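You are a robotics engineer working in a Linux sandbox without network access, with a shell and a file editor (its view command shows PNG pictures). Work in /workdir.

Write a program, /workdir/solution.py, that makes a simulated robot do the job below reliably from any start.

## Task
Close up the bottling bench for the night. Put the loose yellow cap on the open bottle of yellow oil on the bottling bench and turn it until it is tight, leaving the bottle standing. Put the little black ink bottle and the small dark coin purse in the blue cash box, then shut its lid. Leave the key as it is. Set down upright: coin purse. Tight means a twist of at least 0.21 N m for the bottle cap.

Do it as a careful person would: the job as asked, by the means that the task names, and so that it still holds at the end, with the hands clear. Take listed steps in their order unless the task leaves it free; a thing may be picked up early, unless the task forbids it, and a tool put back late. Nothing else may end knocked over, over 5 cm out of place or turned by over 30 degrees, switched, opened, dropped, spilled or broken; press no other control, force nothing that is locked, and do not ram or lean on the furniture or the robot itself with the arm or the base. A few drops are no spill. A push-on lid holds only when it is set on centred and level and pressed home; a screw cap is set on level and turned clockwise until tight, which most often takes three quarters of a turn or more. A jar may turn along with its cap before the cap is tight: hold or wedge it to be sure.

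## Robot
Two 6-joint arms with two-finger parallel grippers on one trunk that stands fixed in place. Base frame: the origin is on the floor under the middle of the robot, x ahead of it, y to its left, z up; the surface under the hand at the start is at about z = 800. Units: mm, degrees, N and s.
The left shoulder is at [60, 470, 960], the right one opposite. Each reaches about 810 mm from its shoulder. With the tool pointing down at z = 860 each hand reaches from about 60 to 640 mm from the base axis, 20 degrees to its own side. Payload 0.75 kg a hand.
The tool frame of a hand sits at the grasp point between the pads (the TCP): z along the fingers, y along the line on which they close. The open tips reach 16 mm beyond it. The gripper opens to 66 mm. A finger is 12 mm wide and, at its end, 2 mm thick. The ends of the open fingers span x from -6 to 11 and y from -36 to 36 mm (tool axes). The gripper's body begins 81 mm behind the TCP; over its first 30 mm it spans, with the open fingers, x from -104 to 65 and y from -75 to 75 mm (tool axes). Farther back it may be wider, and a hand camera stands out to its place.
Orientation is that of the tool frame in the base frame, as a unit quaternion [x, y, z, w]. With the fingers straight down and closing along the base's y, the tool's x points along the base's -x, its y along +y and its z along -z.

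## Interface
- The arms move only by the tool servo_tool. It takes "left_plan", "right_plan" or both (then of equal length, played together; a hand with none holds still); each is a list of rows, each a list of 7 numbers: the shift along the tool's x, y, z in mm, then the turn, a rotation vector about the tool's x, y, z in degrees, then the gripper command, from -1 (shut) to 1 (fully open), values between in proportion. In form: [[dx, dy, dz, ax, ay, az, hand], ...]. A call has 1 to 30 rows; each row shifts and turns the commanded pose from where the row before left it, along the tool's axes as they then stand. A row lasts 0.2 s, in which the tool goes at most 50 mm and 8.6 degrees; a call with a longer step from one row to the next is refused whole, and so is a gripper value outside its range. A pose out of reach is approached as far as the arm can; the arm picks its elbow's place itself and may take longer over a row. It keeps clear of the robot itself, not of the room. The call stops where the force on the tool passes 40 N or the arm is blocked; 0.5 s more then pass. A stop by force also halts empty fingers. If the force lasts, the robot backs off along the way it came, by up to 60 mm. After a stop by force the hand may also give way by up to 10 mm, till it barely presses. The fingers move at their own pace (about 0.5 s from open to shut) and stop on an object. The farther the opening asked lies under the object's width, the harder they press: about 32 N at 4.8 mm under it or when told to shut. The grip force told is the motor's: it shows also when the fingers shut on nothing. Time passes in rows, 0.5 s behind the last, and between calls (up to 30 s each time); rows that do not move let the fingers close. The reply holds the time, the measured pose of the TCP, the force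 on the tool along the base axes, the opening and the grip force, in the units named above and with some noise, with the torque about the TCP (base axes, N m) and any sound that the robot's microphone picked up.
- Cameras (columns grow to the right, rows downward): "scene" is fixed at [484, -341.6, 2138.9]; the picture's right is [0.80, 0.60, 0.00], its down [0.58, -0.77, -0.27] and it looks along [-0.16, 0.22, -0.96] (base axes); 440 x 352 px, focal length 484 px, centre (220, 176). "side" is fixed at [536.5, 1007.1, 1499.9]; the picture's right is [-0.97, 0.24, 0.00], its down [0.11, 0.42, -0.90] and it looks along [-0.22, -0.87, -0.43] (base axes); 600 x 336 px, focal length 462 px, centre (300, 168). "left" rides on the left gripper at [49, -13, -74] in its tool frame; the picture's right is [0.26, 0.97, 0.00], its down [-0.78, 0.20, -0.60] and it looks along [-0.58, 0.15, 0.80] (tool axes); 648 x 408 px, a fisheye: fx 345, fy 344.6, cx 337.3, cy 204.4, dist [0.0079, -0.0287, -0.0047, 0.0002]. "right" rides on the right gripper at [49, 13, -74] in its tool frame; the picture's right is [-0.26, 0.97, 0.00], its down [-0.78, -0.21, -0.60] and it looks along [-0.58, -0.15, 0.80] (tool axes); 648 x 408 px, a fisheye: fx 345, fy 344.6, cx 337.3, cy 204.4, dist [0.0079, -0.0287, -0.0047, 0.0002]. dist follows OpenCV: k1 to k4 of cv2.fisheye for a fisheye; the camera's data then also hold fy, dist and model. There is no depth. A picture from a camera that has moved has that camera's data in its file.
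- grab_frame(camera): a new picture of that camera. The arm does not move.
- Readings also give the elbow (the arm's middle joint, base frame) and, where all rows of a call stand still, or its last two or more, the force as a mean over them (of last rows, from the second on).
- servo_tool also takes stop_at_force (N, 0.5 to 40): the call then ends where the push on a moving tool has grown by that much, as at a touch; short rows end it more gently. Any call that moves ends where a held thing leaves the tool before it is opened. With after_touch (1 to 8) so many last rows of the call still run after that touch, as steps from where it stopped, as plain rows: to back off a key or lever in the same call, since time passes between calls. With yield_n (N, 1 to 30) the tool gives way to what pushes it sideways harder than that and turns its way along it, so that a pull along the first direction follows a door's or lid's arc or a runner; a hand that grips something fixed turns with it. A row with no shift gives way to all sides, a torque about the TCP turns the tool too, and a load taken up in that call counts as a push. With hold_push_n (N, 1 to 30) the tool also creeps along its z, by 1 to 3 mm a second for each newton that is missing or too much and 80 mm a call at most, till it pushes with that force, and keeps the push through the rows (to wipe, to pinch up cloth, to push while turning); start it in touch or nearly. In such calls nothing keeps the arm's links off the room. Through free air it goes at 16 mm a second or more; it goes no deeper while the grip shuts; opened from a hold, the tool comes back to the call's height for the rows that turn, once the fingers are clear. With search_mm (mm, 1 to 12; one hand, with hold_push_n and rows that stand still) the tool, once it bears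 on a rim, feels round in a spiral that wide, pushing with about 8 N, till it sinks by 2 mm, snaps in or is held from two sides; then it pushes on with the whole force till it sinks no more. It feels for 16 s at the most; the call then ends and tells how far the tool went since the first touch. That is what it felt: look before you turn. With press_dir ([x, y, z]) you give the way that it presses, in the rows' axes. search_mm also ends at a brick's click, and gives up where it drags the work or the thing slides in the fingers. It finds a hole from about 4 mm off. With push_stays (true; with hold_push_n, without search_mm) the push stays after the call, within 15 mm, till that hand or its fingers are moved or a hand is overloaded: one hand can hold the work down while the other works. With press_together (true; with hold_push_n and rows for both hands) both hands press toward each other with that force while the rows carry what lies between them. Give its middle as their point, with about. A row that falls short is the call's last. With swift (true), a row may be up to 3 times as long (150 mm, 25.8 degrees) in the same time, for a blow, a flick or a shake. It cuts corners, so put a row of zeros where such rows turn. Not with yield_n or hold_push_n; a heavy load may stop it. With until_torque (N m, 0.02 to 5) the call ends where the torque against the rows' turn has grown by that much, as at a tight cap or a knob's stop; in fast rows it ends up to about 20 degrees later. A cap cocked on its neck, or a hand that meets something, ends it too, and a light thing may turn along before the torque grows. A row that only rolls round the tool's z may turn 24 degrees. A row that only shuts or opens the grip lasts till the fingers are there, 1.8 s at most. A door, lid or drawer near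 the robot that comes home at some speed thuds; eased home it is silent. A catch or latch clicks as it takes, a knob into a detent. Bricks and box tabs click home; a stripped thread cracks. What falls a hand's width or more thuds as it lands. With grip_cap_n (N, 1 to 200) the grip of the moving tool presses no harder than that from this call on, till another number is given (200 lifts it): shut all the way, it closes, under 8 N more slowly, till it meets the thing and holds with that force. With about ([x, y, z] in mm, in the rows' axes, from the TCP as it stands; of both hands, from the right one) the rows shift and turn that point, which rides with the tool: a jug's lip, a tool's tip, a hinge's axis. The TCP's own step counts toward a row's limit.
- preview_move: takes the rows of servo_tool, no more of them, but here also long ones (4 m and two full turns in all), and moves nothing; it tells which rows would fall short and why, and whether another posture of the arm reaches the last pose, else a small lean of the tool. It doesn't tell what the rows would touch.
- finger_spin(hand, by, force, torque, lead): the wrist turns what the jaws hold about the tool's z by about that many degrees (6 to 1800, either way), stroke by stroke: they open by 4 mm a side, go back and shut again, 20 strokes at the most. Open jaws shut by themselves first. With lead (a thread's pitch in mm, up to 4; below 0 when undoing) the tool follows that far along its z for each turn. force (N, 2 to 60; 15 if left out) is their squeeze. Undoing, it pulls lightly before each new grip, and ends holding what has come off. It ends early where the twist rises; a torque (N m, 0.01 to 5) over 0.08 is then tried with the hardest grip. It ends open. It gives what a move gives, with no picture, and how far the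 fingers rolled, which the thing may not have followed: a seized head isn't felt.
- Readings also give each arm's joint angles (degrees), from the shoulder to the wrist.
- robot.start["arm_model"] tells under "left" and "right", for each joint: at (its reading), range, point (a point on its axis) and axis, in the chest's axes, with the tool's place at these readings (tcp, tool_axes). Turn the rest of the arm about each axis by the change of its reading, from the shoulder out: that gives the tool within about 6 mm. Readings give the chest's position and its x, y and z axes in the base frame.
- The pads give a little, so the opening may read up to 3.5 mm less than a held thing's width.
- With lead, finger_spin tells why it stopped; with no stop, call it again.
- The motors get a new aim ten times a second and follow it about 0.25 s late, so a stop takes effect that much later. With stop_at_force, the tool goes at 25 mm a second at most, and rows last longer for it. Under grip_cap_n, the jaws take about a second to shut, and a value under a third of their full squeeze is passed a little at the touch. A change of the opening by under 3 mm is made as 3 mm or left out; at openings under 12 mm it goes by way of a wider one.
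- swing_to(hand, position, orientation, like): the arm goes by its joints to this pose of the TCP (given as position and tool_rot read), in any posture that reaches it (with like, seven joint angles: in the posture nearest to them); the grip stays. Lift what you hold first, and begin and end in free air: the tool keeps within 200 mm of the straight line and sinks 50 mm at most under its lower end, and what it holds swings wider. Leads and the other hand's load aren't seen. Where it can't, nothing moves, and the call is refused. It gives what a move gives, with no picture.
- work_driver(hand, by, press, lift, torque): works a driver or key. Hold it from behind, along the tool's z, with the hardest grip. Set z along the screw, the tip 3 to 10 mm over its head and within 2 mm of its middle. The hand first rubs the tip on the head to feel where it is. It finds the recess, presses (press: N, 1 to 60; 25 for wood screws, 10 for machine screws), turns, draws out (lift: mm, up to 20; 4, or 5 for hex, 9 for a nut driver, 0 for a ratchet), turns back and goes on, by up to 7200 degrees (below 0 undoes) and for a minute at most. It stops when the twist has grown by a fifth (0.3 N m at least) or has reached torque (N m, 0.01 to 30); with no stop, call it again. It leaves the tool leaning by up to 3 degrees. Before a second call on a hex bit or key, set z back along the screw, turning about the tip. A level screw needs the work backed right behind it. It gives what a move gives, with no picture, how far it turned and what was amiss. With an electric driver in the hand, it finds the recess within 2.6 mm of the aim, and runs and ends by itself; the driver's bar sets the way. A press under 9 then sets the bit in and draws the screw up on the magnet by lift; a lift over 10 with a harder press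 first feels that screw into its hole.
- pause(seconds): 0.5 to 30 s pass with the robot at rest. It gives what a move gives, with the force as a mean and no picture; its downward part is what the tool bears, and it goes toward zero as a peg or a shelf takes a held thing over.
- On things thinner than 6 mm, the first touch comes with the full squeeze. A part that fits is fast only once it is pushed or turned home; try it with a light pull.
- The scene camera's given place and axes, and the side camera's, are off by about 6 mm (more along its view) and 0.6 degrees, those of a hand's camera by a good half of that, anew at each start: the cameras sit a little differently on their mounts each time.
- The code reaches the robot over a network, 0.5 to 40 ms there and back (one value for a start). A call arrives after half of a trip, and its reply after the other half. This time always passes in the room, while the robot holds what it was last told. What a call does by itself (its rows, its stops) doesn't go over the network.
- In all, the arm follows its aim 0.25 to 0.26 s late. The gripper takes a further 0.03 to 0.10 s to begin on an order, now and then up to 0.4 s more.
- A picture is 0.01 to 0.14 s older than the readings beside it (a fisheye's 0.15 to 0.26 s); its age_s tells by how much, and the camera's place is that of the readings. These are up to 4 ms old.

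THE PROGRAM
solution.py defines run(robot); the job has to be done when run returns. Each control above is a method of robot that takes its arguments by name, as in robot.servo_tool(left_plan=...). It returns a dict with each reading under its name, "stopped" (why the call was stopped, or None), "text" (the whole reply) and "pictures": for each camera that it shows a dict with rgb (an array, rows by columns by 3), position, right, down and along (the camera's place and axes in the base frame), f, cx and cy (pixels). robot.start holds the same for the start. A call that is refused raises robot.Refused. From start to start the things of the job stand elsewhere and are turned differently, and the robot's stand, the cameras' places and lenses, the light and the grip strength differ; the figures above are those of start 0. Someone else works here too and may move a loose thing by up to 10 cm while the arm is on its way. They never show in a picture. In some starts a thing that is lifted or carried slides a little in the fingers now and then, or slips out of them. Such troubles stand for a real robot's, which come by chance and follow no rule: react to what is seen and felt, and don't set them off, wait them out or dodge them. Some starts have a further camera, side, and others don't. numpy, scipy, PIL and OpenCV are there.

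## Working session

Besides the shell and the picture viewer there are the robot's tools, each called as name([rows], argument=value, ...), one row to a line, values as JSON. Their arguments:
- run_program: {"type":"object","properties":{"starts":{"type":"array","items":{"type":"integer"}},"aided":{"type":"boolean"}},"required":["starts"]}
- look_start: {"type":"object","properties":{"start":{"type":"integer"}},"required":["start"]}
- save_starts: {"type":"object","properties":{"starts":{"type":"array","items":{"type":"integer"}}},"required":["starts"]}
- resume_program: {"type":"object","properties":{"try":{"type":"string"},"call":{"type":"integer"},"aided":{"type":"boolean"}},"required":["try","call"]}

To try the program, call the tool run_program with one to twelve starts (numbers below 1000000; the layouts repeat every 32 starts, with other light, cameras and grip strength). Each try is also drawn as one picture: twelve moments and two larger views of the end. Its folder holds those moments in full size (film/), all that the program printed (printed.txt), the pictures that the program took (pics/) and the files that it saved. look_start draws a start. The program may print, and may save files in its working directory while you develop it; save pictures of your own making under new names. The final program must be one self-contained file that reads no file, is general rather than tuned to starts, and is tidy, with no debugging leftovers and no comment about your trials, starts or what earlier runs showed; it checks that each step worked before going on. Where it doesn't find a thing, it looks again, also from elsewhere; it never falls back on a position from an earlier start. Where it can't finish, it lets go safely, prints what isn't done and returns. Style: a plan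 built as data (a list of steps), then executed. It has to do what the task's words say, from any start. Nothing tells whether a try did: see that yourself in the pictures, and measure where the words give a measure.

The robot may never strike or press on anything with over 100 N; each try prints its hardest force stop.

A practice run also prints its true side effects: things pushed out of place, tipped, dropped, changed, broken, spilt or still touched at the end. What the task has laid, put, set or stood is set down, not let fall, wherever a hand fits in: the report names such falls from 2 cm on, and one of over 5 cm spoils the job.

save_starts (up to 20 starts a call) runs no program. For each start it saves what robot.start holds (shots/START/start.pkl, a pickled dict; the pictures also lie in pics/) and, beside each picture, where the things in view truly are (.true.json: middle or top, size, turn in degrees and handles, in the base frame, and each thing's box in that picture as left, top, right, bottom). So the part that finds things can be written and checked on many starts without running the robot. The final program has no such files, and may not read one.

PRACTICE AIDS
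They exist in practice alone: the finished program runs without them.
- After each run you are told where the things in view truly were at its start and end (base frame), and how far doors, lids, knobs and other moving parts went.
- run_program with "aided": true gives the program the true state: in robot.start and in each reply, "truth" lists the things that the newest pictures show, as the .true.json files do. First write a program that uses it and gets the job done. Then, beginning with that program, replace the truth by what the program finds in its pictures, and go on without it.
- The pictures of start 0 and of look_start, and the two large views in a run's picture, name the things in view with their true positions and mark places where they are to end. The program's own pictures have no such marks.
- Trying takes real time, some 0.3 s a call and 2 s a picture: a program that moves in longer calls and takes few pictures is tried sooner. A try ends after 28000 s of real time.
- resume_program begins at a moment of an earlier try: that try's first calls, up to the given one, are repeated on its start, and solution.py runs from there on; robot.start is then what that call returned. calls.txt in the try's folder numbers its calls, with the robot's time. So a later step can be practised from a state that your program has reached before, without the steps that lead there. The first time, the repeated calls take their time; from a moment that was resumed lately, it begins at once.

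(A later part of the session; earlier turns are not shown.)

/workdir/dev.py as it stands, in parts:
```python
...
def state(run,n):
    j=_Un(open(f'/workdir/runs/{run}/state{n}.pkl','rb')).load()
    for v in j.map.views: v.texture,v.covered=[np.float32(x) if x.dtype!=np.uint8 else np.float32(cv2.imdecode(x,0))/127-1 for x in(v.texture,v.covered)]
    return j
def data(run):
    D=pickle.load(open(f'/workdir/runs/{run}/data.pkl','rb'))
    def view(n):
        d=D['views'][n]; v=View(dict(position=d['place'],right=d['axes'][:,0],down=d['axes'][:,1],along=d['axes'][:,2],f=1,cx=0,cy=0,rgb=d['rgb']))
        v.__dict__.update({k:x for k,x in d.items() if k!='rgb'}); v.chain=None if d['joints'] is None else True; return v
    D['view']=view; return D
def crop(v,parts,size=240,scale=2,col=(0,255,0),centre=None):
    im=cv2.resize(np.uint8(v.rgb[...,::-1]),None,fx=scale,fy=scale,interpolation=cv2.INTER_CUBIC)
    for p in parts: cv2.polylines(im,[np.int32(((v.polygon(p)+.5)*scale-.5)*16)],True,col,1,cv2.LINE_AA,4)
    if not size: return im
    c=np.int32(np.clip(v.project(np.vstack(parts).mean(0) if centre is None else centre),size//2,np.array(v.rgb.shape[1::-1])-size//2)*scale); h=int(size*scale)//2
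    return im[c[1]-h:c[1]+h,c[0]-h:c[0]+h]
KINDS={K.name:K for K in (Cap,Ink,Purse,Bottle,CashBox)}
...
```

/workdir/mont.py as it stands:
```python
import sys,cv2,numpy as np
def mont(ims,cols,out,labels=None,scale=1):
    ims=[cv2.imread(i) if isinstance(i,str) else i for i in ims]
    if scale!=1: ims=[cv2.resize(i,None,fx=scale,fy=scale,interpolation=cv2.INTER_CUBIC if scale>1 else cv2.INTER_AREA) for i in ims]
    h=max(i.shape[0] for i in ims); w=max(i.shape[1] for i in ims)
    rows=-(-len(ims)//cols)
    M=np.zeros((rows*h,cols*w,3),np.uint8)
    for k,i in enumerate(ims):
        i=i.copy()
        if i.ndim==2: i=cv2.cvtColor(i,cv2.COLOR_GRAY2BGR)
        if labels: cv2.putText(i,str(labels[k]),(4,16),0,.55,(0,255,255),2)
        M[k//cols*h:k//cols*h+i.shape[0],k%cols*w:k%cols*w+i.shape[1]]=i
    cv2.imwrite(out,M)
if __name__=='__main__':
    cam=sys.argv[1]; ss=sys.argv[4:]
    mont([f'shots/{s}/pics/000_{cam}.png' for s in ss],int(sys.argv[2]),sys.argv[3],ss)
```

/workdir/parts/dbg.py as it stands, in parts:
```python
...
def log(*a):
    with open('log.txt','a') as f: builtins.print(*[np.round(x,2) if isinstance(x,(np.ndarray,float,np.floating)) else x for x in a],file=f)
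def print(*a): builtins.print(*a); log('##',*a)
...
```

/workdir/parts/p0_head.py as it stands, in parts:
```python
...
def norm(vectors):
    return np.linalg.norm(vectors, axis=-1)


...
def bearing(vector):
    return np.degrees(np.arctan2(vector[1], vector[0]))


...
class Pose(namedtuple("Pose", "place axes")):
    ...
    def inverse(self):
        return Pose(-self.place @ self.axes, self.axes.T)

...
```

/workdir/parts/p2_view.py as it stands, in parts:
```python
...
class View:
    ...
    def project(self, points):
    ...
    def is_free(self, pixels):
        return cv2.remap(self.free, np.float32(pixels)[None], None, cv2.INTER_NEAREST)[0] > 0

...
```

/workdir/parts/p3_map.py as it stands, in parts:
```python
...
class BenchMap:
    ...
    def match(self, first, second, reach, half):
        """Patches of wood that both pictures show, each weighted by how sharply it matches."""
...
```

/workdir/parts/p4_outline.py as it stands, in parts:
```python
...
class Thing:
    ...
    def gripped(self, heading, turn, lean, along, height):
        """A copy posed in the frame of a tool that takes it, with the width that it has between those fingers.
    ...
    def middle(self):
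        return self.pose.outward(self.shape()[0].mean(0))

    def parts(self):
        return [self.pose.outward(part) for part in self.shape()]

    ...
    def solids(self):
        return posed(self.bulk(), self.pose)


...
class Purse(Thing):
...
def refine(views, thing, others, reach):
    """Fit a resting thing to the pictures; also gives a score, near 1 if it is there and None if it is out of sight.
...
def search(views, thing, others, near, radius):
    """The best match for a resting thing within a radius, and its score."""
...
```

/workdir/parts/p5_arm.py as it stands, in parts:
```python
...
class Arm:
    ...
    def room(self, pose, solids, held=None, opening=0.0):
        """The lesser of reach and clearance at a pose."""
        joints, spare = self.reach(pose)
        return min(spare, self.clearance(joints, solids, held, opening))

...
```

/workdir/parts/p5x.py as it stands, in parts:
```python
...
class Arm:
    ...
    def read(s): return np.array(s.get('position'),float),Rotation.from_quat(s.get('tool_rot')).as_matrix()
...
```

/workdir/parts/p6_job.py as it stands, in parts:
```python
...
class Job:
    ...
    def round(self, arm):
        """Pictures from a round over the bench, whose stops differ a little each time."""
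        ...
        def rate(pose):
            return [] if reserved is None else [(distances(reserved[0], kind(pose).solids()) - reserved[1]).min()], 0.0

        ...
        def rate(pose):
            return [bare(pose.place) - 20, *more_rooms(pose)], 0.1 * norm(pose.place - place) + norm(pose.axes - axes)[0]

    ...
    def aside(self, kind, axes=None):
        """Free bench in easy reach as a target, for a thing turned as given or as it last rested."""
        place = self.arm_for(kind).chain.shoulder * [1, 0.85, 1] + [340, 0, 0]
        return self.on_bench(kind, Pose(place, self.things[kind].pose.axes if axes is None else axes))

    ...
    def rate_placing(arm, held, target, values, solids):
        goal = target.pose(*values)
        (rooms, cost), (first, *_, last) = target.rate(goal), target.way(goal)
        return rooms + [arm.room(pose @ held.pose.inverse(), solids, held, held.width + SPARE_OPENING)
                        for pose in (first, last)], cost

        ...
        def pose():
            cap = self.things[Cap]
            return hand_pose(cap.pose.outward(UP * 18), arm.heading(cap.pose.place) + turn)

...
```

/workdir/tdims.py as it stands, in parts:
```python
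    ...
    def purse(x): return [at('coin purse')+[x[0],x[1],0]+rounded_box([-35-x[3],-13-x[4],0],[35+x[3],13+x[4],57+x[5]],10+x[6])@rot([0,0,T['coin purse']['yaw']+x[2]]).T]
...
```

```bash
cd /workdir; for s in 2 12 30; do echo == $s; grep -E "^LAY|^ROUND|^STAND|^HOME|^##|  opt|  held|refine|search|stopped" runs/041_start$s/log.txt | sed -n '7,200p' | cut -c1-140 | grep -v "cash box\|capped\|oil bottle" | awk '/LAY coin purse 0/{skip=1} /LAY coin purse 2/{skip=0} /LAY ink bottle 0/{skip=1} !skip'; done
```

```text
== 2
  search ink bottle [447.79 180.55 800.  ] 0 0 0.0 0.69
LAY bottle cap 0
  opt take the bottle cap [   0.75  -19.78    0.      8.5   400.2  -399.52   -2.12] [62. 72. 53. 22. 22.]
  fit 17 confirm/refine bottle cap [ 367.6 -350.2  800. ] d [-0.   0.5  0. ] yaw 0 tilt 0.0 state 0.0 sup 1.0
  refine bottle cap [ 367.6  -350.24  800.  ] 0.0 0.84
  fit 18 confirm/refine bottle cap [ 368.2 -350.7  800. ] d [0.5 0.1 0. ] yaw 0 tilt 0.0 state 0.0 sup 0.99
  refine bottle cap [ 368.17 -350.66  800.  ] 0.0 0.83
  held [ 1.79 -0.24 11.11] [ 19.62   0.21 -53.84]
  opt put the bottle cap down [ 400.09 -399.52   -2.08] [62. 72. 53.]
  held [ 2.01 -0.55 11.27] [ 19.47   0.12 -53.89]
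  fit 21 confirm/refine bottle cap [ 402.8 -395.4  800. ] d [2.7 4.1 0. ] yaw -92 tilt 0.0 state 0.0 sup 1.0
  refine bottle cap [ 402.81 -395.44  800.  ] 0.0 0.85
LAY bottle cap 1
  opt take the bottle cap [  65.27  -37.53    0.      8.5   400.09 -399.24   -1.89] [26. 53.  8. 11. 21.]
  fit 22 confirm/refine bottle cap [ 402.8 -395.4  800. ] d [-0.  0.  0.] yaw -92 tilt 0.0 state 0.0 sup 1.0
  refine bottle cap [ 402.78 -395.43  800.  ] 0.0 0.84
  fit 23 confirm/refine bottle cap [ 402.8 -396.2  800. ] d [-0.1 -0.8  0. ] yaw -92 tilt 0.0 state 0.0 sup 1.0
  refine bottle cap [ 402.75 -396.25  800.  ] 0.0 0.86
  held [ 2.06 -0.3  11.11] [ 35.12  -0.24 -45.28]
  opt put the bottle cap down [ 400.02 -399.62    2.48] [26. 54.  9.]
  held [ 1.72  0.2  11.23] [ 35.31  -0.22 -45.13]
  fit 26 confirm/refine bottle cap [ 406.2 -393.2  815.6] d [6.  6.4 0. ] yaw -134 tilt 90.0 state 0.0 sup 0.98
  refine bottle cap [ 406.24 -393.2   815.6 ] 0.0 0.73
ROUND bottle cap 1 27 36
LAY bottle cap 2
  opt take the bottle cap [ -28.33   52.68    0.      8.5   401.01 -400.1    -0.48] [21. 54.  9.  8. 10.]
  fit 36 confirm/refine bottle cap [ 404.  -399.2  815.6] d [-2.1 -6.   0. ] yaw -133 tilt 90.0 state 0.0 sup 1.0
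  refine bottle cap [ 403.96 -399.17  815.6 ] 0.0 0.4
  fit 37 confirm/refine bottle cap [ 401.8 -401.3  815.6] d [-2.4 -7.8  0. ] yaw -118 tilt 90.0 state 0.0 sup 0.78
  refine bottle cap [ 401.79 -401.3   815.6 ] 0.0 0.57
  held [2.78 1.06 5.87] [-35.13  -0.3   45.26]
  opt put the bottle cap down [ 401.03 -400.68   -1.88] [22. 51.  6.]
  held [3.95 0.38 3.89] [-35.16  -0.32  45.25]
  fit 40 confirm/refine bottle cap [ 402.9 -400.3  814.5] d [1.9 0.4 0. ] yaw 88 tilt 180.0 state 0.0 sup 1.0
  refine bottle cap [ 402.92 -400.28  814.5 ] 0.0 0.76
ROUND bottle cap 2 41 50
STAND bottle cap
  opt take the bottle cap [  -8.54   -0.05    0.      8.5   400.03 -400.07    1.01] [23. 32. 32. 33. 33.]
  fit 50 confirm/refine bottle cap [ 403.  -400.1  814.5] d [0.1 0.2 0. ] yaw 88 tilt 180.0 state 0.0 sup 0.99
  refine bottle cap [ 403.03 -400.1   814.5 ] 0.0 0.77
  fit 51 confirm/refine bottle cap [ 402.9 -399.5  814.5] d [0.  0.8 0. ] yaw 88 tilt 180.0 state 0.0 sup 1.0
  refine bottle cap [ 402.94 -399.51  814.5 ] 0.0 0.78
  held [ 2.78 -0.1   9.25] [-0.32 -0.14 57.3 ]
  opt put the bottle cap down [ 399.87 -399.41    0.92] [23. 31. 31.]
  held [ 3.21 -0.52  9.1 ] [-0.65  0.07 57.3 ]
  fit 54 confirm/refine bottle cap [ 400.8 -397.1  814.5] d [0.9 2.3 0. ] yaw 91 tilt 180.0 state 0.0 sup 0.97
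  refine bottle cap [ 400.78 -397.06  814.5 ] 0.0 0.76
  opt take the bottle cap [  56.25  -37.37    0.      8.5   399.75 -399.55  -13.55] [26. 22.  8. 12. 57.]
  fit 55 confirm/refine bottle cap [ 399.7 -398.1  814.5] d [-1.1 -1.   0. ] yaw 91 tilt 180.0 state 0.0 sup 0.88
  refine bottle cap [ 399.68 -398.08  814.5 ] 0.0 0.66
  fit 56 confirm/refine bottle cap [ 399.8 -397.4  814.5] d [-1.  -0.3  0. ] yaw 91 tilt 180.0 state 0.0 sup 1.0
  refine bottle cap [ 399.79 -397.38  814.5 ] 0.0 0.72
  held [ 2.43 -0.06 10.33] [-34.67  -0.15  45.62]
  opt put the bottle cap down [ 399.87 -399.67  -16.72] [26. 26.  8.]
  held [ 2.21 -0.   11.41] [-34.56  -0.14  45.71]
  fit 59 confirm/refine bottle cap [ 391.7 -398.7  815.6] d [-8.1  0.9  0. ] yaw -151 tilt 90.0 state 0.0 sup 1.0
  refine bottle cap [ 391.7  -398.75  815.6 ] 0.0 0.62
  opt take the bottle cap [  76.56   52.51    0.      8.5   400.22 -399.35    0.33] [23. 46. 12.  8. 53.]
  fit 60 confirm/refine bottle cap [ 393.1 -394.6  815.6] d [1.4 4.2 0. ] yaw -152 tilt 90.0 state 0.0 sup 1.0
  refine bottle cap [ 393.13 -394.56  815.6 ] 0.0 0.71
  fit 61 confirm/refine bottle cap [ 391.9 -393.6  815.6] d [1.  4.9 0. ] yaw -145 tilt 90.0 state 0.0 sup 0.88
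  refine bottle cap [ 391.94 -393.62  815.6 ] 0.0 0.68
  held [2.15 0.69 7.94] [ 34.87  -0.15 -45.47]
  opt put the bottle cap down [ 399.69 -399.38   -0.  ] [23. 47.  9.]
  held [2.04 0.3  8.18] [ 34.86   0.04 -45.48]
  fit 64 confirm/refine bottle cap [ 400.3 -395.7  800. ] d [0.6 3.7 0. ] yaw 180 tilt 0.0 state 0.0 sup 0.98
  refine bottle cap [ 400.28 -395.66  800.  ] 0.0 0.82
HOME bottle cap
  opt take the bottle cap [  55.45   -0.2     0.      8.5   401.79 -390.24    1.32] [22. 24. 24. 24. 24.]
  fit 65 confirm/refine bottle cap [ 399.4 -395.8  800. ] d [-0.8 -0.2  0. ] yaw 180 tilt 0.0 state 0.0 sup 1.0
  refine bottle cap [ 399.44 -395.81  800.  ] 0.0 0.84
  fit 66 confirm/refine bottle cap [ 399.9 -395.6  800. ] d [-0.4  0.1  0. ] yaw 180 tilt 0.0 state 0.0 sup 1.0
  refine bottle cap [ 399.92 -395.6   800.  ] 0.0 0.85
  held [ 2.4  -0.08 10.22] [  0.52  -0.13 -57.3 ]
  opt put the bottle cap down [ 398.15 -391.89    2.17] [21. 22. 22.]
  held [ 1.54 -0.1  11.58] [  0.57  -0.09 -57.3 ]
  fit 69 confirm/refine bottle cap [ 398.8 -390.3  800. ] d [0.7 1.6 0. ] yaw 2 tilt 0.0 state 0.0 sup 1.0
  refine bottle cap [ 398.83 -390.31  800.  ] 0.0 0.83
## ok bottle cap
LAY coin purse 2
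  opt take the coin purse None
## failed coin purse no room to take the coin purse
  refine bottle cap [ 398.42 -390.39  800.  ] 0.0 0.76
  refine bottle cap [ 282.3  -327.75 1015.  ] 0.0 0.02
  refine coin purse [404.73 403.61 834.4 ] 0.0 0.78
  refine ink bottle [448.1  180.16 800.  ] 0.0 0.67
== 12
  search ink bottle [497.13 182.9  800.  ] 0 0 0.0 0.63
LAY bottle cap 0
  opt take the bottle cap [-122.33    0.13    0.      8.5   400.61 -399.55    0.37] [87. 46. 46. 28. 28.]
  fit 17 confirm/refine bottle cap [ 418.9 -348.8  800. ] d [ 0. -0.  0.] yaw 0 tilt 0.0 state 0.0 sup 1.0
  refine bottle cap [ 418.92 -348.77  800.  ] 0.0 0.81
  fit 18 confirm/refine bottle cap [ 418.7 -349.8  800. ] d [-0.2 -1.1  0. ] yaw 0 tilt 0.0 state 0.0 sup 1.0
  refine bottle cap [ 418.67 -349.82  800.  ] 0.0 0.46
  held [ 1.73 -0.48 10.26] [ -0.09  -0.1  -57.3 ]
  opt put the bottle cap down [ 400.29 -399.78   -1.97] [87. 51. 51.]
  held [ 2.03 -0.52 10.41] [ -0.06  -0.13 -57.3 ]
  fit 21 confirm/refine bottle cap [ 402.2 -399.6  800. ] d [1.9 0.2 0. ] yaw -92 tilt 0.0 state 0.0 sup 1.0
  refine bottle cap [ 402.16 -399.56  800.  ] 0.0 0.81
LAY bottle cap 1
  opt take the bottle cap [  88.64  -37.22    0.      8.5   399.86 -399.26   -1.94] [26. 44.  7. 12. 21.]
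  fit 22 confirm/refine bottle cap [ 401.7 -398.3  800. ] d [-0.5  1.3  0. ] yaw -92 tilt 0.0 state 0.0 sup 1.0
  refine bottle cap [ 401.66 -398.27  800.  ] 0.0 0.84
  fit 23 confirm/refine bottle cap [ 401.8 -399.9  800. ] d [-0.3 -0.4  0. ] yaw -92 tilt 0.0 state 0.0 sup 1.0
  refine bottle cap [ 401.83 -399.92  800.  ] 0.0 0.85
  held [ 1.86 -0.46 10.81] [ 34.2    0.4  -45.97]
  opt put the bottle cap down [ 400.57 -399.83    0.65] [26. 47.  6.]
  held [ 1.63 -0.22 11.02] [ 34.88   0.03 -45.46]
  fit 26 confirm/refine bottle cap [ 401.6 -392.1  815.6] d [1.4 7.8 0. ] yaw -131 tilt 90.0 state 0.0 sup 0.96
  refine bottle cap [ 401.55 -392.07  815.6 ] 0.0 0.6
ROUND bottle cap 1 27 36
LAY bottle cap 2
  opt take the bottle cap [ -36.95   54.77    0.      8.5   399.7  -399.31   -2.25] [26. 60. 15.  4.  4.]
  fit 36 confirm/refine bottle cap [ 399.9 -400.   815.6] d [-2. -8.  0.] yaw -134 tilt 90.0 state 0.0 sup 0.98
  refine bottle cap [ 399.87 -400.04  815.6 ] 0.0 0.42
  fit 37 confirm/refine bottle cap [ 395.7 -402.8  815.6] d [ -3.2 -10.1   0. ] yaw -111 tilt 90.0 state 0.0 sup 0.77
  refine bottle cap [ 395.74 -402.81  815.6 ] 0.0 0.58
## failed bottle cap the bottle cap is not seen where it should be
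  refine bottle cap [ 400.76 -396.91  815.6 ] 0.0 0.71
  refine bottle cap [ 451.06 -215.35 1015.  ] 0.0 0.01
  refine coin purse [377.63 197.59 800.  ] 0.0 0.74
  refine ink bottle [497.   182.87 800.  ] 0.0 0.59
LAY coin purse 2
  opt take the coin purse None
## failed coin purse no room to take the coin purse
  refine bottle cap [ 400.91 -396.49  815.6 ] 0.0 0.76
  refine bottle cap [ 452.78 -233.85 1015.  ] 0.0 0.02
  refine coin purse [402.74 399.61 834.4 ] 0.0 0.79
  refine ink bottle [496.68 182.26 800.  ] 0.0 0.63
== 30
  search ink bottle [451.51 184.31 800.  ] 0 0 0.0 0.75
LAY bottle cap 0
  opt take the bottle cap [ -91.56   -4.61    0.      8.5   400.1  -399.55    6.63] [98. 26. 27. 22. 22.]
  fit 17 confirm/refine bottle cap [ 374.3 -346.9  800. ] d [0.1 0.5 0. ] yaw 0 tilt 0.0 state 0.0 sup 1.0
  refine bottle cap [ 374.27 -346.89  800.  ] 0.0 0.83
  fit 18 confirm/refine bottle cap [ 374.4 -346.9  800. ] d [0.2 0.5 0. ] yaw 0 tilt 0.0 state 0.0 sup 1.0
  refine bottle cap [ 374.42 -346.91  800.  ] 0.0 0.85
  held [ 3.18  0.24 10.44] [  4.61  -0.08 -57.11]
  opt put the bottle cap down [ 399.9  -399.45    6.78] [98. 26. 28.]
  held [ 2.8   0.27 10.28] [  4.64  -0.05 -57.11]
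  fit 21 confirm/refine bottle cap [ 399.6 -398.7  800. ] d [-0.3  0.8  0. ] yaw -83 tilt 0.0 state 0.0 sup 0.99
  refine bottle cap [ 399.57 -398.69  800.  ] 0.0 0.81
LAY bottle cap 1
  opt take the bottle cap [ -52.1    50.04    0.      8.5   399.91 -399.95   -1.9 ] [26. 48.  3.  5. 13.]
  fit 22 confirm/refine bottle cap [ 401.1 -398.   800. ] d [1.5 0.7 0. ] yaw -83 tilt 0.0 state 0.0 sup 0.98
  refine bottle cap [ 401.1  -398.02  800.  ] 0.0 0.52
  fit 23 confirm/refine bottle cap [ 401.2 -396.8  800. ] d [1.6 1.9 0. ] yaw -83 tilt 0.0 state 0.0 sup 0.99
  refine bottle cap [ 401.2  -396.77  800.  ] 0.0 0.71
  held [ 4.62  0.4  10.08] [-43.45  -0.03 -37.35]
  opt put the bottle cap down None
## failed bottle cap no room to put the bottle cap down
  held [ 4.89 -0.06  9.26] [-43.24  -0.54 -37.59]
  opt put the bottle cap down [ 399.67 -399.84    6.99] [26. 23.  7.]
  held [ 4.37  0.53 10.46] [-43.31  -0.32 -37.51]
  fit 27 confirm/refine bottle cap [ 403.  -401.1  800. ] d [ 3.3 -1.2  0. ] yaw -76 tilt 0.0 state 0.0 sup 0.95
  refine bottle cap [ 403.02 -401.08  800.  ] 0.0 0.58
  refine bottle cap [ 401.91 -402.64  800.  ] 0.0 0.83
  refine bottle cap [ 423.09 -246.74 1015.  ] 0.0 0.02
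  refine coin purse [300.68  96.16 800.  ] 0.0 0.57
  refine ink bottle [451.24 184.14 800.  ] 0.0 0.72
LAY coin purse 2
  opt take the coin purse None
## failed coin purse no room to take the coin purse
  refine bottle cap [ 401.66 -402.84  800.  ] 0.0 0.83
  refine bottle cap [ 415.77 -253.92 1015.  ] 0.0 0.01
  refine coin purse [400.59 402.42 834.4 ] 0.0 0.83
  refine ink bottle [450.96 184.   800.  ] 0.0 0.71
```

```bash
cd /workdir; grep -n "oil\[" runs/041_start2/log.txt | cut -c1-220; grep -n "left the tool" -B12 runs/041_start2/log.txt | grep -v "  fit" | cut -c1-200
```

```text
1:oil[287 -323 912 -159 0] coin purse[400 275 832 -99 0] ink[450 180 824 -90 0] lid[76.0] key[90.0] cash box[371 -20 829 -80 0] cap[370 -350 807 -90 0]
212:181 r pick/settle [ 406.1 -400.1  826.2] lag [-1 -1 -7] J6 147 F [13  8 -9] Tz -0.38 w 44.8 oil[284 -324 912 -162 1]
213:182 r pick/settle [ 404.1 -402.2  823.9] lag [ 1  0 -6] J6 147 F [10  6 -8] Tz -0.25 w 44.8 oil[283 -325 912 -166 0]
214:183 r pick/settle [ 401.6 -403.7  822.8] lag [ 0  0 -7] J6 147 F [ 12   6 -10] Tz -0.01 w 44.8 oil[282 -325 912 -167 0]
215:184 r pick/grip [ 400.7 -404.   822.8] lag [-1 -1 -7] J6 147 F [11  7 -2] Tz -0.23 w 31.6 oil[281 -325 912 -168 0] cap[404 -406 816 -176 91]
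217:186 r pick/glide [ 397.9 -406.1  833.7] lag [ -4  -2 -10] J6 145 F [ 1 -2 -9] Tz 0.27 w 31.6 oil[280 -325 912 -168 0] cap[402 -408 827 -176 90]
218:187 r pick/glide [ 399.5 -404.   841.4] lag [ -5  -2 -11] J6 144 F [ -1  -3 -11] Tz 0.28 w 31.6 oil[281 -325 912 -168 0] cap[403 -406 834 -176 91]
219:188 r pick/glide [ 401.4 -402.5  848.4] lag [ -4   0 -11] J6 143 F [ -1   0 -10] Tz 0.28 w 31.6 oil[281 -325 912 -167 0] cap[405 -404 841 -176 91]
1179-962 l pick/glide [369.9 379.7 867. ] lag [ -6   0 -11] J6 54 F [ -2   2 -11] Tz 0.01 w 25.2 ink[370 377 849 -34 1]
1180-963 l pick/glide [369.  378.8 872.3] lag [ -6   0 -11] J6 54 F [ -2   2 -12] Tz 0.03 w 25.2 ink[369 377 855 -35 1]
1188-  held [ 2.47  0.32 27.07] [  1.62  -0.81 -57.27]
1189-  opt put the ink bottle down [458.27 237.12  -2.06] [22. 41. 41.]
1190-965 l move_to/sweep [405.2 317.8 890.2] lag [-4  1  0] J6 52 F [-12   6  -1] Tz 0.04 w 25.2 ink[406 315 873 -44 5]
1191:966 l move_to/sweep [456.2 237.9 882.9] lag [0 0 0] J6 50 F [-5  3 -3] Tz 0.01 w 0.0 ink[505 232 813 152 90] stopped in row 8 (left hand): the held thing left the tool; the commanded pose is now 
1192:## failed ink bottle stopped in row 8 (left hand): the held thing left the tool; the commanded pose is now the measured one
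```

```bash
cd /workdir; sed -n 1168,1181p runs/041_start2/log.txt | grep -v "  fit" | cut -c1-150;  for s in 2 12 30; do echo == $s; grep -E "^LAY|^STAND|^HOME|  held" runs/041_start$s/log.txt | awk '/LAY coin purse 0/{p=1} p' | cut -c1-100 | tr '\n' ' ' | sed 's/LAY/\nLAY/g;s/STAND/\nSTAND/g;s/HOME/\nHOME/g;s/  */ /g'; echo; done
```

```text
952 l pick/glide [367.8 379.5 827.6] lag [-1 -4  2] J6 54 F [-3  0  4] Tz -0.02 w 40.3 
  refine ink bottle [367.11 377.56 800.  ] 0.0 0.25
954 l pick/settle [368.  379.4 827.7] lag [-3 -3 -1] J6 53 F [-1  0  1] Tz -0.05 w 40.3 
955 l pick/settle [369.5 379.4 827.6] lag [-3 -3 -3] J6 54 F [ 3 -1  0] Tz 0.0 w 40.3 
956 l pick/grip [369.6 379.5 827.6] lag [-2 -3 -3] J6 54 F [-3  0  0] Tz 0.03 w 25.5 
957 l pick/glide [367.2 380.3 832. ] lag [ -7  -2 -10] J6 54 F [ -1   1 -12] Tz 0.04 w 25.5 ink[367 378 828 -29 1]
958 l pick/glide [369.8 379.4 839.4] lag [ -7  -2 -12] J6 53 F [ -1   0 -11] Tz -0.03 w 25.5 ink[369 377 836 -29 0]
959 l pick/glide [369.2 380.3 846.8] lag [ -7  -1 -12] J6 53 F [ -2   0 -11] Tz -0.08 w 25.2 ink[369 378 829 -35 1]
960 l pick/glide [368.1 380.4 853.2] lag [ -8   0 -12] J6 54 F [ -3  -1 -11] Tz -0.07 w 25.2 ink[368 378 836 -35 1]
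961 l pick/glide [370.7 379.7 860.1] lag [ -7   0 -12] J6 54 F [ -2   1 -11] Tz -0.01 w 25.2 ink[371 378 843 -34 1]
962 l pick/glide [369.9 379.7 867. ] lag [ -6   0 -11] J6 54 F [ -2   2 -11] Tz 0.01 w 25.2 ink[370 377 849 -34 1]
963 l pick/glide [369.  378.8 872.3] lag [ -6   0 -11] J6 54 F [ -2   2 -12] Tz 0.03 w 25.2 ink[369 377 855 -35 1]
== 2

LAY coin purse 0 held [ 1.93 0.11 12.86] [ -0.45 -1.13 -57.29] held [ 1.88 0.55 12.4 ] [ -0.56 -1.78 -57.27] 
LAY coin purse 1 held [ 1.35 -0.01 11.58] [ 33.51 0.3 -46.48] held [ 0.95 0.85 16.68] [ 34.01 0.79 -46.11] 
LAY coin purse 2 
LAY ink bottle 0 held [-0.22 0.91 14.69] [ 16.17 -1.02 -54.96] held [-0.22 0.57 13.99] [ 16.74 -1.37 -54.78] 
LAY ink bottle 1 held [10.25 0.44 15.91] [-45.8 0.08 -34.43] held [ 7.74 0.36 16.02] [-45.81 -0.45 -34.42] 
STAND ink bottle held [-6.07 0.66 10.77] [57.18 -0.3 -3.65] held [-5.99 0.16 10.45] [57.17 0.04 -3.88] held [11.53 0.3 16.47] [-45.41 -0.71 -34.93] held [11.83 0.27 16.69] [-45.34 -0.21 -35.04] 
HOME ink bottle held [ 2.47 0.32 27.07] [ 1.62 -0.81 -57.27] 
== 12

LAY coin purse 0 held [ 2.34 0.42 11.48] [ 4.38 -0.91 -57.13] held [ 2.23 0.86 11.74] [ 4.42 -1.2 -57.12] 
LAY coin purse 1 held [ 0.68 0.73 10.93] [ 33.33 -0.93 -46.6 ] held [ 0.48 0.98 10.54] [ 33.83 -0.6 -46.24] 
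LAY coin purse 2 
LAY ink bottle 0 held [ 3.22 -0. 15.69] [ 0.73 0.28 -57.29] held [ 3.41 0.08 15.4 ] [ 1.02 0.23 -57.29] 
LAY ink bottle 1 held [10.6 0.37 15.94] [-45.5 -0.34 -34.83] held [10.79 0.53 16.01] [-45.51 -0.51 -34.82] 
STAND ink bottle held [-4.45 0.66 9.26] [57.3 -0.37 -0.16] held [-4.48 0.36 8.77] [57.29 -0.75 -0.48] held [11.89 0.13 18.14] [-45.51 0.19 -34.81] held [11.93 -0.04 18.67] [-45.46 0.56 -34.88] 
HOME ink bottle held [ 2.06 0.19 16.06] [ -0.41 0.46 -57.3 ] held [ 5.55 -0.61 12.73] [ -0.75 0.04 -57.3 ] 
== 30

LAY coin purse 0 held [-1.24 0.35 36.35] [-39.36 -0.28 -41.64] held [-1.23 0.86 36.06] [-39.11 -0.64 -41.87] 
LAY coin purse 1 held [ 1.23 0.42 10.32] [ 33.33 -1.09 -46.6 ] held [ 1.34 0.49 10.28] [ 33.96 -0.64 -46.14] 
LAY coin purse 2 
LAY ink bottle 0 held [ 2.8 0.04 18.62] [ 2.09 0.13 -57.26] held [ 3.45 -0.04 18.3 ] [ 2.29 0.05 -57.25] 
LAY ink bottle 1 held [ 8.02 0.3 16.92] [-45.92 -0.09 -34.27] held [ 8.37 0.59 16.89] [-45.91 -0.65 -34.29] 
STAND ink bottle held [-8.14 0.61 7.86] [57.28 -0.72 -1.49] held [-8.19 0.83 8.38] [57.26 -0.82 -1.88] held [13.66 -0.19 15.61] [-46.18 0.23 -33.92] held [13.15 -0.63 16.12] [-46.05 0.74 -34.09] 
HOME ink bottle held [ 3.25 -1. 38.18] [ 1.75 1. -57.26] held [ 1.02 -0.4 40.23] [ 2.26 0.76 -57.25] 
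```

```bash
cd /workdir; grep ROUND runs/041_start*/log.txt; cat > t41.py <<'E'
from dev import *
import re
ims=[]
r='041_start2'; D=data(r); L=open(f'runs/{r}/log.txt').read()
for m in re.finditer(r'ROUND (.*) (\d) (\d+) (\d+)\n  saved (\d+)',L):
    K=KINDS[m[1]]; t=state(r,int(m[5])).things[K]; a,b=int(m[3]),int(m[4])
    V=[D['view'](n) for n in range(a-1,b)]
    V=[v for v in V if v.is_free(v.project(np.vstack(t.parts()))).mean()>.6][:6]
    row=[cv2.resize(crop(v,[],int(min(400,2*int(0.9*np.ptp(v.project(np.vstack(t.parts())),axis=0).max()))),2,centre=t.middle()),(220,220),interpolation=cv2.INTER_CUBIC) for v in V]
    ims.append(np.hstack(row+[row[0]*0]*(6-len(row))))
cv2.imwrite('v/a.png',np.vstack(ims))
E
python3 t41.py
```

```text
runs/041_start12/log.txt:ROUND bottle cap 1 27 36
runs/041_start12/log.txt:ROUND coin purse 1 65 74
runs/041_start12/log.txt:ROUND ink bottle 1 101 110
runs/041_start2/log.txt:ROUND bottle cap 1 27 36
runs/041_start2/log.txt:ROUND bottle cap 2 41 50
runs/041_start2/log.txt:ROUND coin purse 1 80 89
runs/041_start2/log.txt:ROUND ink bottle 1 116 125
runs/041_start30/log.txt:ROUND coin purse 1 55 64
runs/041_start30/log.txt:ROUND ink bottle 1 91 100
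```

View /workdir/v/a.png

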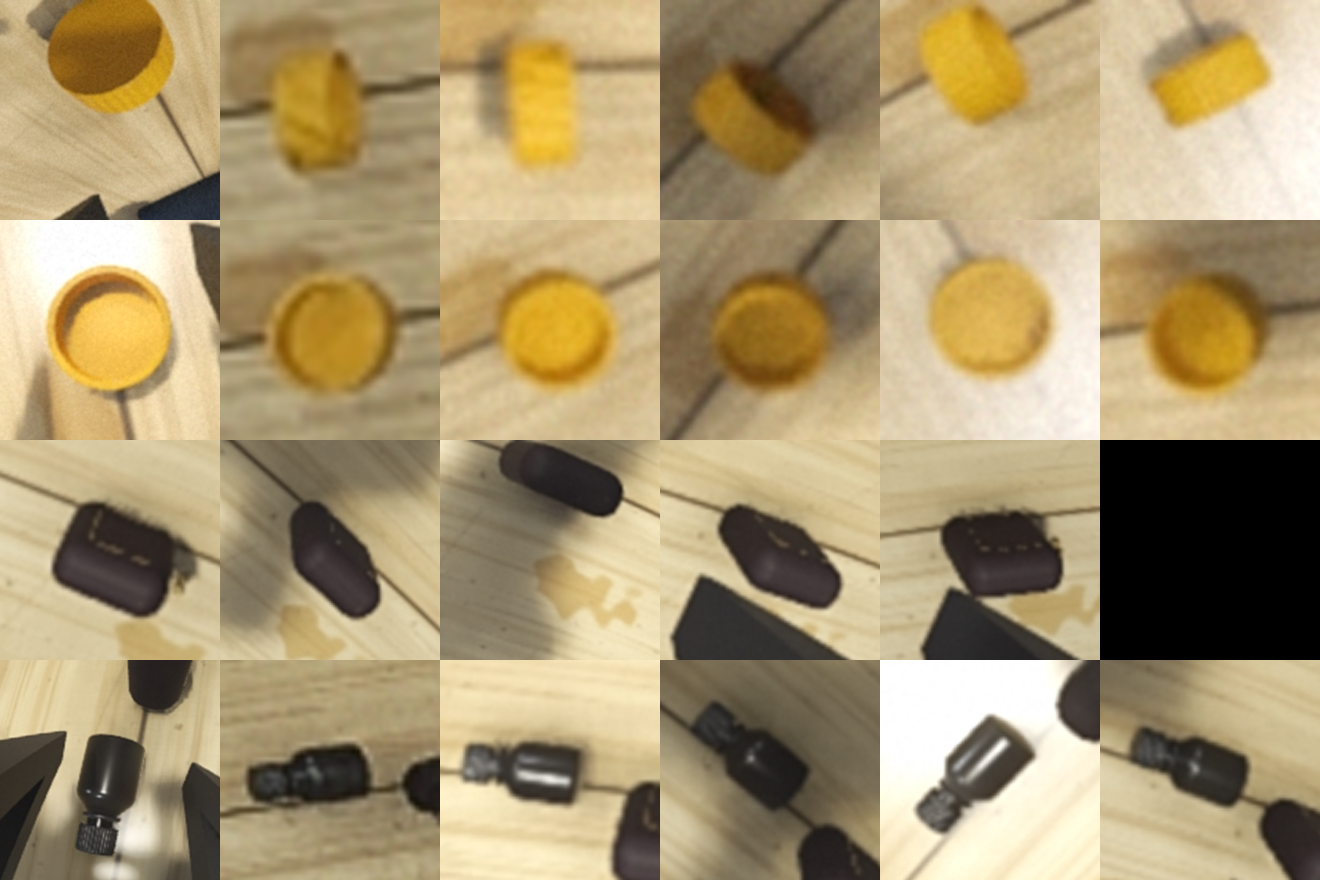

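```bash
cd /workdir; cat > t43.py <<'E'
import re,sys,glob,numpy as np
for r in sorted(glob.glob('runs/0*/log.txt')):
    last={}; out=[]; held=None; moves=0
    for l in open(r):
        m=re.match(r'(\d+) ([lr]) (\S+) \[([^\]]*)\].* w ([\d.]+) (.*)',l)
        if not m: continue
        p=np.array(m[4].split(),float); w=float(m[5])
        for n,v in re.findall(r'(ink|purse|cap|oil)\[([^\]]*)\]',m[6]):
            v=np.array(v.split(),float); d=v[:3]-p
            if np.linalg.norm(d[:2])<45 and 15<w<33 and 'twist' not in m[3] and 'lower' not in m[3]:
                if n in last and int(m[1])-last[n][0]<=2 and last[n][1][2]-d[2]>3.5 and np.linalg.norm(d)-np.linalg.norm(last[n][1])>2.5: out.append(f'{n}@{m[1]}:{m[3].split("/")[1]}:{last[n][1][2]-d[2]:.0f}')
                last[n]=(int(m[1]),d); moves+=1
        if 'left the tool' in l: out.append('OUT@'+m[1])
    if moves or out: print(r[5:-8],moves,*out)
E
python3 t43.py; awk '/HOME ink/{p=1} p' runs/041_start30/log.txt | grep -v "  fit" | cut -c1-140 | sed -n 16,34p
```

```text
020_start0 33
020_start5 32
022_start30 67
022_start5 31
022_start6 78 purse@359:sweep:15
022_start7 56
023_start36 56
023_start37 31
023_start40 109 oil@96:move_to:9 purse@538:sweep:7
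023_start48 99 oil@178:move_to:7
023_start61 109
023_start7 103 OUT@56 purse@653:glide:6
025_start37 107
025_start48 37
025_start61 486 oil@189:settle:5 oil@191:glide:4 oil@206:move_to:6 oil@313:settle:6 oil@314:settle:16 oil@347:glide:4 oil@638:move_to:5
025_start7 141
026_start70 66
026_start71 95 purse@641:sweep:5
026_start93 132
026_start94 79 purse@392:sweep:5
027_start66 111 oil@97:glide:6
027_start67 71
027_start73 69
027_start74 68
028_start75 65
028_start76 65
028_start77 70
028_start78 64
033_start123 0 OUT@561
034_start104 100 ink@414:glide:8
034_start105 81
034_start123 130
036_start130 40
038_start137 8
040_start147 0 OUT@294
041_start12 130
041_start2 218 ink@959:glide:14 OUT@966
041_start30 139 ink@681:glide:24
659 l move_to/sweep [392.6 375.8 879.6] lag [0 2 0] J6 -76 F [-14   3  -2] Tz -0.04 w 40.3 
660 l pick/move_to [390.9 369.9 878.9] lag [-1  2  0] J6 -81 F [-13   3   0] Tz -0.04 w 40.3 
661 l pick/move_to [390.7 366.5 875.3] lag [-2  2  0] J6 -86 F [-12   2   2] Tz -0.06 w 40.3 
  refine ink bottle [392.18 369.68 800.  ] 0.0 0.4
663 l pick/glide [394.4 365.4 871.5] lag [3 1 4] J6 -86 F [ 3 -2  7] Tz -0.06 w 40.3 
664 l pick/glide [392.6 366.5 863.3] lag [5 1 5] J6 -86 F [ 4 -2  7] Tz -0.08 w 40.3 
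665 l pick/glide [390.7 366.7 854.7] lag [4 0 4] J6 -86 F [ 3 -2  7] Tz -0.04 w 40.3 
666 l pick/glide [391.2 366.9 849.8] lag [4 0 5] J6 -86 F [ 2 -2  7] Tz -0.04 w 40.3 
667 l pick/glide [392.  366.2 842. ] lag [5 0 4] J6 -86 F [ 4 -1  8] Tz 0.0 w 40.3 
668 l pick/glide [392.2 367.7 836.4] lag [6 0 4] J6 -86 F [4 0 5] Tz 0.01 w 40.3 
669 l pick/glide [391.6 367.8 833.7] lag [5 1 5] J6 -86 F [3 0 6] Tz 0.02 w 40.3 
670 l pick/glide [392.1 367.2 830. ] lag [6 1 5] J6 -86 F [4 1 7] Tz -0.02 w 40.3 
  refine ink bottle [391.71 369.24 800.  ] 0.0 0.48
672 l pick/settle [390.1 366.7 828.3] lag [5 1 2] J6 -86 F [ 7 -2  4] Tz -0.06 w 40.3 
673 l pick/settle [389.9 366.7 828.3] lag [ 3  1 -1] J6 -86 F [-1  1 -1] Tz -0.02 w 40.3 
674 l pick/settle [389.4 367.6 828.4] lag [ 1  2 -3] J6 -86 F [-1  0 -4] Tz 0.06 w 40.3 
675 l pick/settle [389.2 367.6 828.5] lag [-1  3 -5] J6 -86 F [-7  2 -6] Tz -0.08 w 40.3 
676 l pick/settle [390.3 367.1 829.3] lag [-2  4 -6] J6 -86 F [-6  3 -6] Tz -0.12 w 40.3 
677 l pick/grip [390.5 366.7 829.2] lag [-2  3 -6] J6 -86 F [0 1 0] Tz -0.06 w 25.7 ink[391 366 824 -39 0]
```

```bash
cd /workdir; awk '/HOME ink/{p=1} p' runs/041_start30/log.txt | grep -v "  fit" | cut -c1-140 | sed -n 35,48p; grep -E "^(5[0-7]) " runs/023_start7/log.txt | cut -c1-190; grep -E "^(35[6-9]|36[01]) " runs/022_start6/log.txt | cut -c1-150; grep -E "^(41[2-6]) " runs/034_start104/log.txt | cut -c1-150; grep -E "^ *(29[2-5]) " runs/040_start147/calls.txt | cut -c1-200;  grep -E "^ *(95[6-9]|96[0-7]) " runs/041_start2/calls.txt | cut -c1-100
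```

```text
678 l pick/glide [389.9 367.2 834.9] lag [ -3   4 -10] J6 -86 F [ -2   0 -10] Tz 0.07 w 25.7 ink[391 367 830 -39 0]
679 l pick/glide [390.2 367.3 842.4] lag [ -3   5 -10] J6 -86 F [ -2   1 -11] Tz 0.08 w 25.7 ink[390 367 837 -39 0]
680 l pick/glide [390.2 365.2 848.8] lag [ -3   3 -10] J6 -86 F [ -2   0 -11] Tz -0.04 w 25.7 ink[391 365 844 -39 0]
681 l pick/glide [391.  365.5 855.1] lag [ -3   2 -10] J6 -86 F [ -1   0 -10] Tz 0.09 w 16.6 ink[391 365 826 -39 1]
682 l pick/glide [391.2 367.6 860.8] lag [ -2   3 -10] J6 -86 F [ -2   1 -11] Tz 0.04 w 16.6 ink[391 367 832 -39 1]
683 l pick/glide [390.3 366.9 867.3] lag [ -2   3 -11] J6 -86 F [ -2  -1 -10] Tz -0.01 w 16.6 ink[390 366 838 -39 1]
684 l pick/glide [390.4 367.  874.8] lag [ -2   3 -11] J6 -86 F [ -2   1 -10] Tz 0.0 w 16.6 ink[390 366 846 -39 1]
  held [ 3.25 -1.   38.18] [  1.75   1.   -57.26]
  opt put the ink bottle down [397.28 177.36   0.22] [20. 52. 54.]
686 l move_to/sweep [394.5 178.3 890.7] lag [ 1  4 -2] J6 -128 F [-13  12  -2] Tz 0.13 w 16.6 ink[396 176 861 -105 1]
  held [ 1.02 -0.4  40.23] [  2.26   0.76 -57.25]
688 l set_down/glide [396.5 176.6 886.9] lag [4 2 2] J6 -128 F [ 3 -3  6] Tz -0.07 w 16.6 ink[398 174 857 -105 1]
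689 l set_down/glide [394.5 178.1 879.2] lag [4 2 3] J6 -128 F [ 3 -2  6] Tz -0.01 w 16.6 ink[396 176 849 -105 1]
690 l set_down/glide [394.5 177.8 871.3] lag [4 3 3] J6 -128 F [ 4 -2  5] Tz -0.07 w 16.6 ink[396 175 842 -105 1]
50 r pick/glide [ 503.9 -214.6 1028.5] lag [  4   1 -13] J6 -7 F [19 12  6] Tz 0.02 w 43.0 
52 r pick/settle [ 503.3 -214.9 1027.8] lag [  5   0 -14] J6 -7 F [23 12  7] Tz -0.05 w 43.0 
53 r pick/grip [ 502.9 -215.  1027.8] lag [  5   0 -14] J6 -7 F [23 12  7] Tz -0.08 w 25.0 
54 r pick/glide [ 501.  -215.6 1030.8] lag [  3   0 -17] J6 -7 F [ -8  -6 -12] Tz 0.03 w 25.0 oil[497 -219 915 98 0]
55 r pick/glide [ 501.8 -214.7 1039.1] lag [  1   0 -12] J6 -7 F [-11  -6 -11] Tz -0.01 w 25.0 oil[499 -217 923 98 1]
56 r pick/glide [ 502.3 -214.1 1044.8] lag [0 0 0] J6 -7 F [ 0 -1  0] Tz 0.04 w 0.0 oil[501 -217 912 98 0] stopped in row 3 (right hand): the held thing left the tool; the commanded pose is 
57 r recover/sweep [ 502.1 -214.2 1044.8] lag [ 0  0 -5] J6 -7 F [ 3  2 -1] Tz -0.05 w 0.0 
356 l recover/grip [418.7   4.  908.2] lag [-1  0 -5] J6 -102 F [ 2 -2  4] Tz 0.12 w 22.3 
357 l move_to/sweep [ 383.3   47.7 1076.5] lag [  3  -6 -28] J6 -110 F [ -1   3 -10] Tz -0.13 w 22.3 coin purse[399 53 1060 -160 12]
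359 l move_to/sweep [ 252.5  499.6 1159.4] lag [ 5  0 -1] J6 -10 F [11  0  8] Tz -0.02 w 22.3 coin purse[245 501 1128 0 13]
361 r round/grip [ 251.8 -507.  1159.1] lag [-1 -3 -1] J6 -14 F [-6  3 -9] Tz -0.07 w 66.1 coin purse[244 501 1128 0 13]
412 l pick/grip [493.7 236.4 827. ] lag [ 2 -3  6] J6 130 F [-7  2  3] Tz 0.07 w 25.7 ink[499 230 824 -90 0]
413 l pick/glide [490.6 238.1 827.3] lag [ -3   0 -11] J6 130 F [ 1 -1 -6] Tz -0.06 w 25.7 ink[496 231 824 -90 1]
414 l pick/glide [491.6 236.5 835.5] lag [ -6   1 -18] J6 130 F [ -2   0 -10] Tz 0.03 w 25.7 ink[497 230 824 -88 0]
415 l pick/glide [493.6 236.2 846.9] lag [ -6   1 -18] J6 131 F [-2  1 -9] Tz 0.03 w 25.7 ink[499 230 836 -89 1]
416 l pick/glide [493.6 236.4 852. ] lag [ -6   1 -18] J6 131 F [ -2   2 -10] Tz 0.06 w 25.7 ink[499 230 841 -88 1]
292 453.4 s servo_tool
293 453.4 s grab_frame
294 458.9 s servo_tool
295 460.3 s servo_tool
956 1530.3 s servo_tool
957 1531.4 s servo_tool
958 1532.6 s servo_tool
959 1533.7 s servo_tool
960 1534.8 s servo_tool
961 1536.0 s servo_tool
962 1537.1 s servo_tool
963 1538.3 s servo_tool
964 1538.3 s grab_frame
965 1547.5 s servo_tool
966 1549.9 s servo_tool
967 1551.3 s servo_tool
```

```bash
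cd /workdir; cat > t42.py <<'E'
import dev,re
from dev import *
_o=optimise
def optimise(rate,b,f):
    t=time.process_time()
    try: r=_o(rate,b,f)
    except NoRoom: print('  noroom'); raise
    print('  ',r,np.round(rate(r)[0]),round(time.process_time()-t)); return r
dev.optimise=optimise
r='041_start2'; L=open(f'runs/{r}/log.txt').read(); n=int(re.search(r'ROUND coin purse.*\n  saved (\d+)',L)[1])
j=state(r,n); t=j.things[Purse]; print(t.pose); a=j.arms[1]; T=j.aside(Purse,Purse.rests[2]); S=np.array(j.solids(Purse))
for turn in (-100,100):
  for lean in (-45,45):
    h=t.gripped(0,turn,lean,-1,30); print(turn,lean,a.room(t.pose@h.pose.inverse(),S,None,70),[np.round(j.rate_placing(a,h,T,[400,400,y],S)[0]) for y in (0,90)])
D=data(r); n=int(re.search(r'ROUND bottle cap 1.*\n  saved (\d+)',L)[1]); t=state(r,n).things[Cap]; ims=[]
for k in (36,37):
    v=D['view'](k); t,s=refine([v],t,[],8); print(t.pose.place,bearing(t.pose.axes[:,2]),s); ims.append(crop(v,t.parts(),300,2))
cv2.imwrite('v/a.png',np.hstack(ims))
E
python3 t42.py; grep -h "opt take the \(ink\|coin\)" runs/0{35,37,39,40}_*/log.txt | grep -v None | awk -F'[][]' '{split($2,a," "); split($4,b," "); m=99; for(i in b) if(b[i]+0<m) m=b[i]+0; printf "%s:%d/%d/%d ", substr($1,16,3), a[2],a[4], m}'
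```

```text
Pose(place=array([400.97, 399.62, 834.4 ]), axes=array([[ 0.  , -0.99,  0.1 ],
       [ 0.  ,  0.1 ,  0.99],
       [-1.  , -0.  ,  0.  ]]))
-100 -45 -4.270555809874452 [array([65., 63., 18.]), array([65., 21., 18.])]
-100 45 -27.587921013873512 [array([  65., -102., -147.]), array([  65., -102., -147.])]
100 -45 -8.623933415886093 [array([  65., -128., -173.]), array([  65., -128., -173.])]
100 45 -6.832860750218913 [array([65., 42., -3.]), array([65., 19., -3.])]
[ 403.96 -399.17  815.6 ] -88.0146981236116 0.40372051026568423
[ 400.91 -401.69  815.6 ] -68.02494625859876 0.5860809691766137
coi:-12/45/15 ink:-10/19/21 coi:-11/45/14 coi:-4/31/22 ink:-15/20/20 coi:-2/30/21 coi:2/30/22 ink:24/19/20 coi:-1/30/22 coi:-1/30/20 ink:-3/19/21 coi:-3/30/21 coi:-3/44/5 ink:-27/22/18 coi:-5/43/5 coi:-3/44/5 ink:-26/23/13 coi:-3/43/5 coi:0/30/23 ink:-12/21/19 coi:0/30/23 ink:-14/21/20 coi:-8/30/22 ink:-6/20/22 coi:10/30/21 coi:0/30/24 ink:9/21/16 coi:0/30/24 coi:-9/31/22 ink:0/19/22 coi:-10/30/23 coi:-6/31/21 ink:0/19/22 coi:-6/32/21 coi:0/30/23 ink:15/20/21 coi:0/30/22 coi:-2/30/20 ink:0/19/22 coi:-2/30/20 coi:-9/32/22 ink:-3/19/20 coi:-4/31/20 coi:-1/30/19 ink:0/19/24 coi:-2/31/21 coi:-12/45/19 ink:-22/24/17 coi:-12/45/19 coi:-7/31/21 ink:-24/20/16 coi:-7/30/22 coi:-6/38/18 ink:-7/19/21 coi:-8/37/18 coi:0/31/21 ink:20/19/22 coi:0/30/20 coi:1/30/21 coi:2/30/21 coi:0/30/20 coi:0/30/22 ink:15/19/22 coi:0/30/22 
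```

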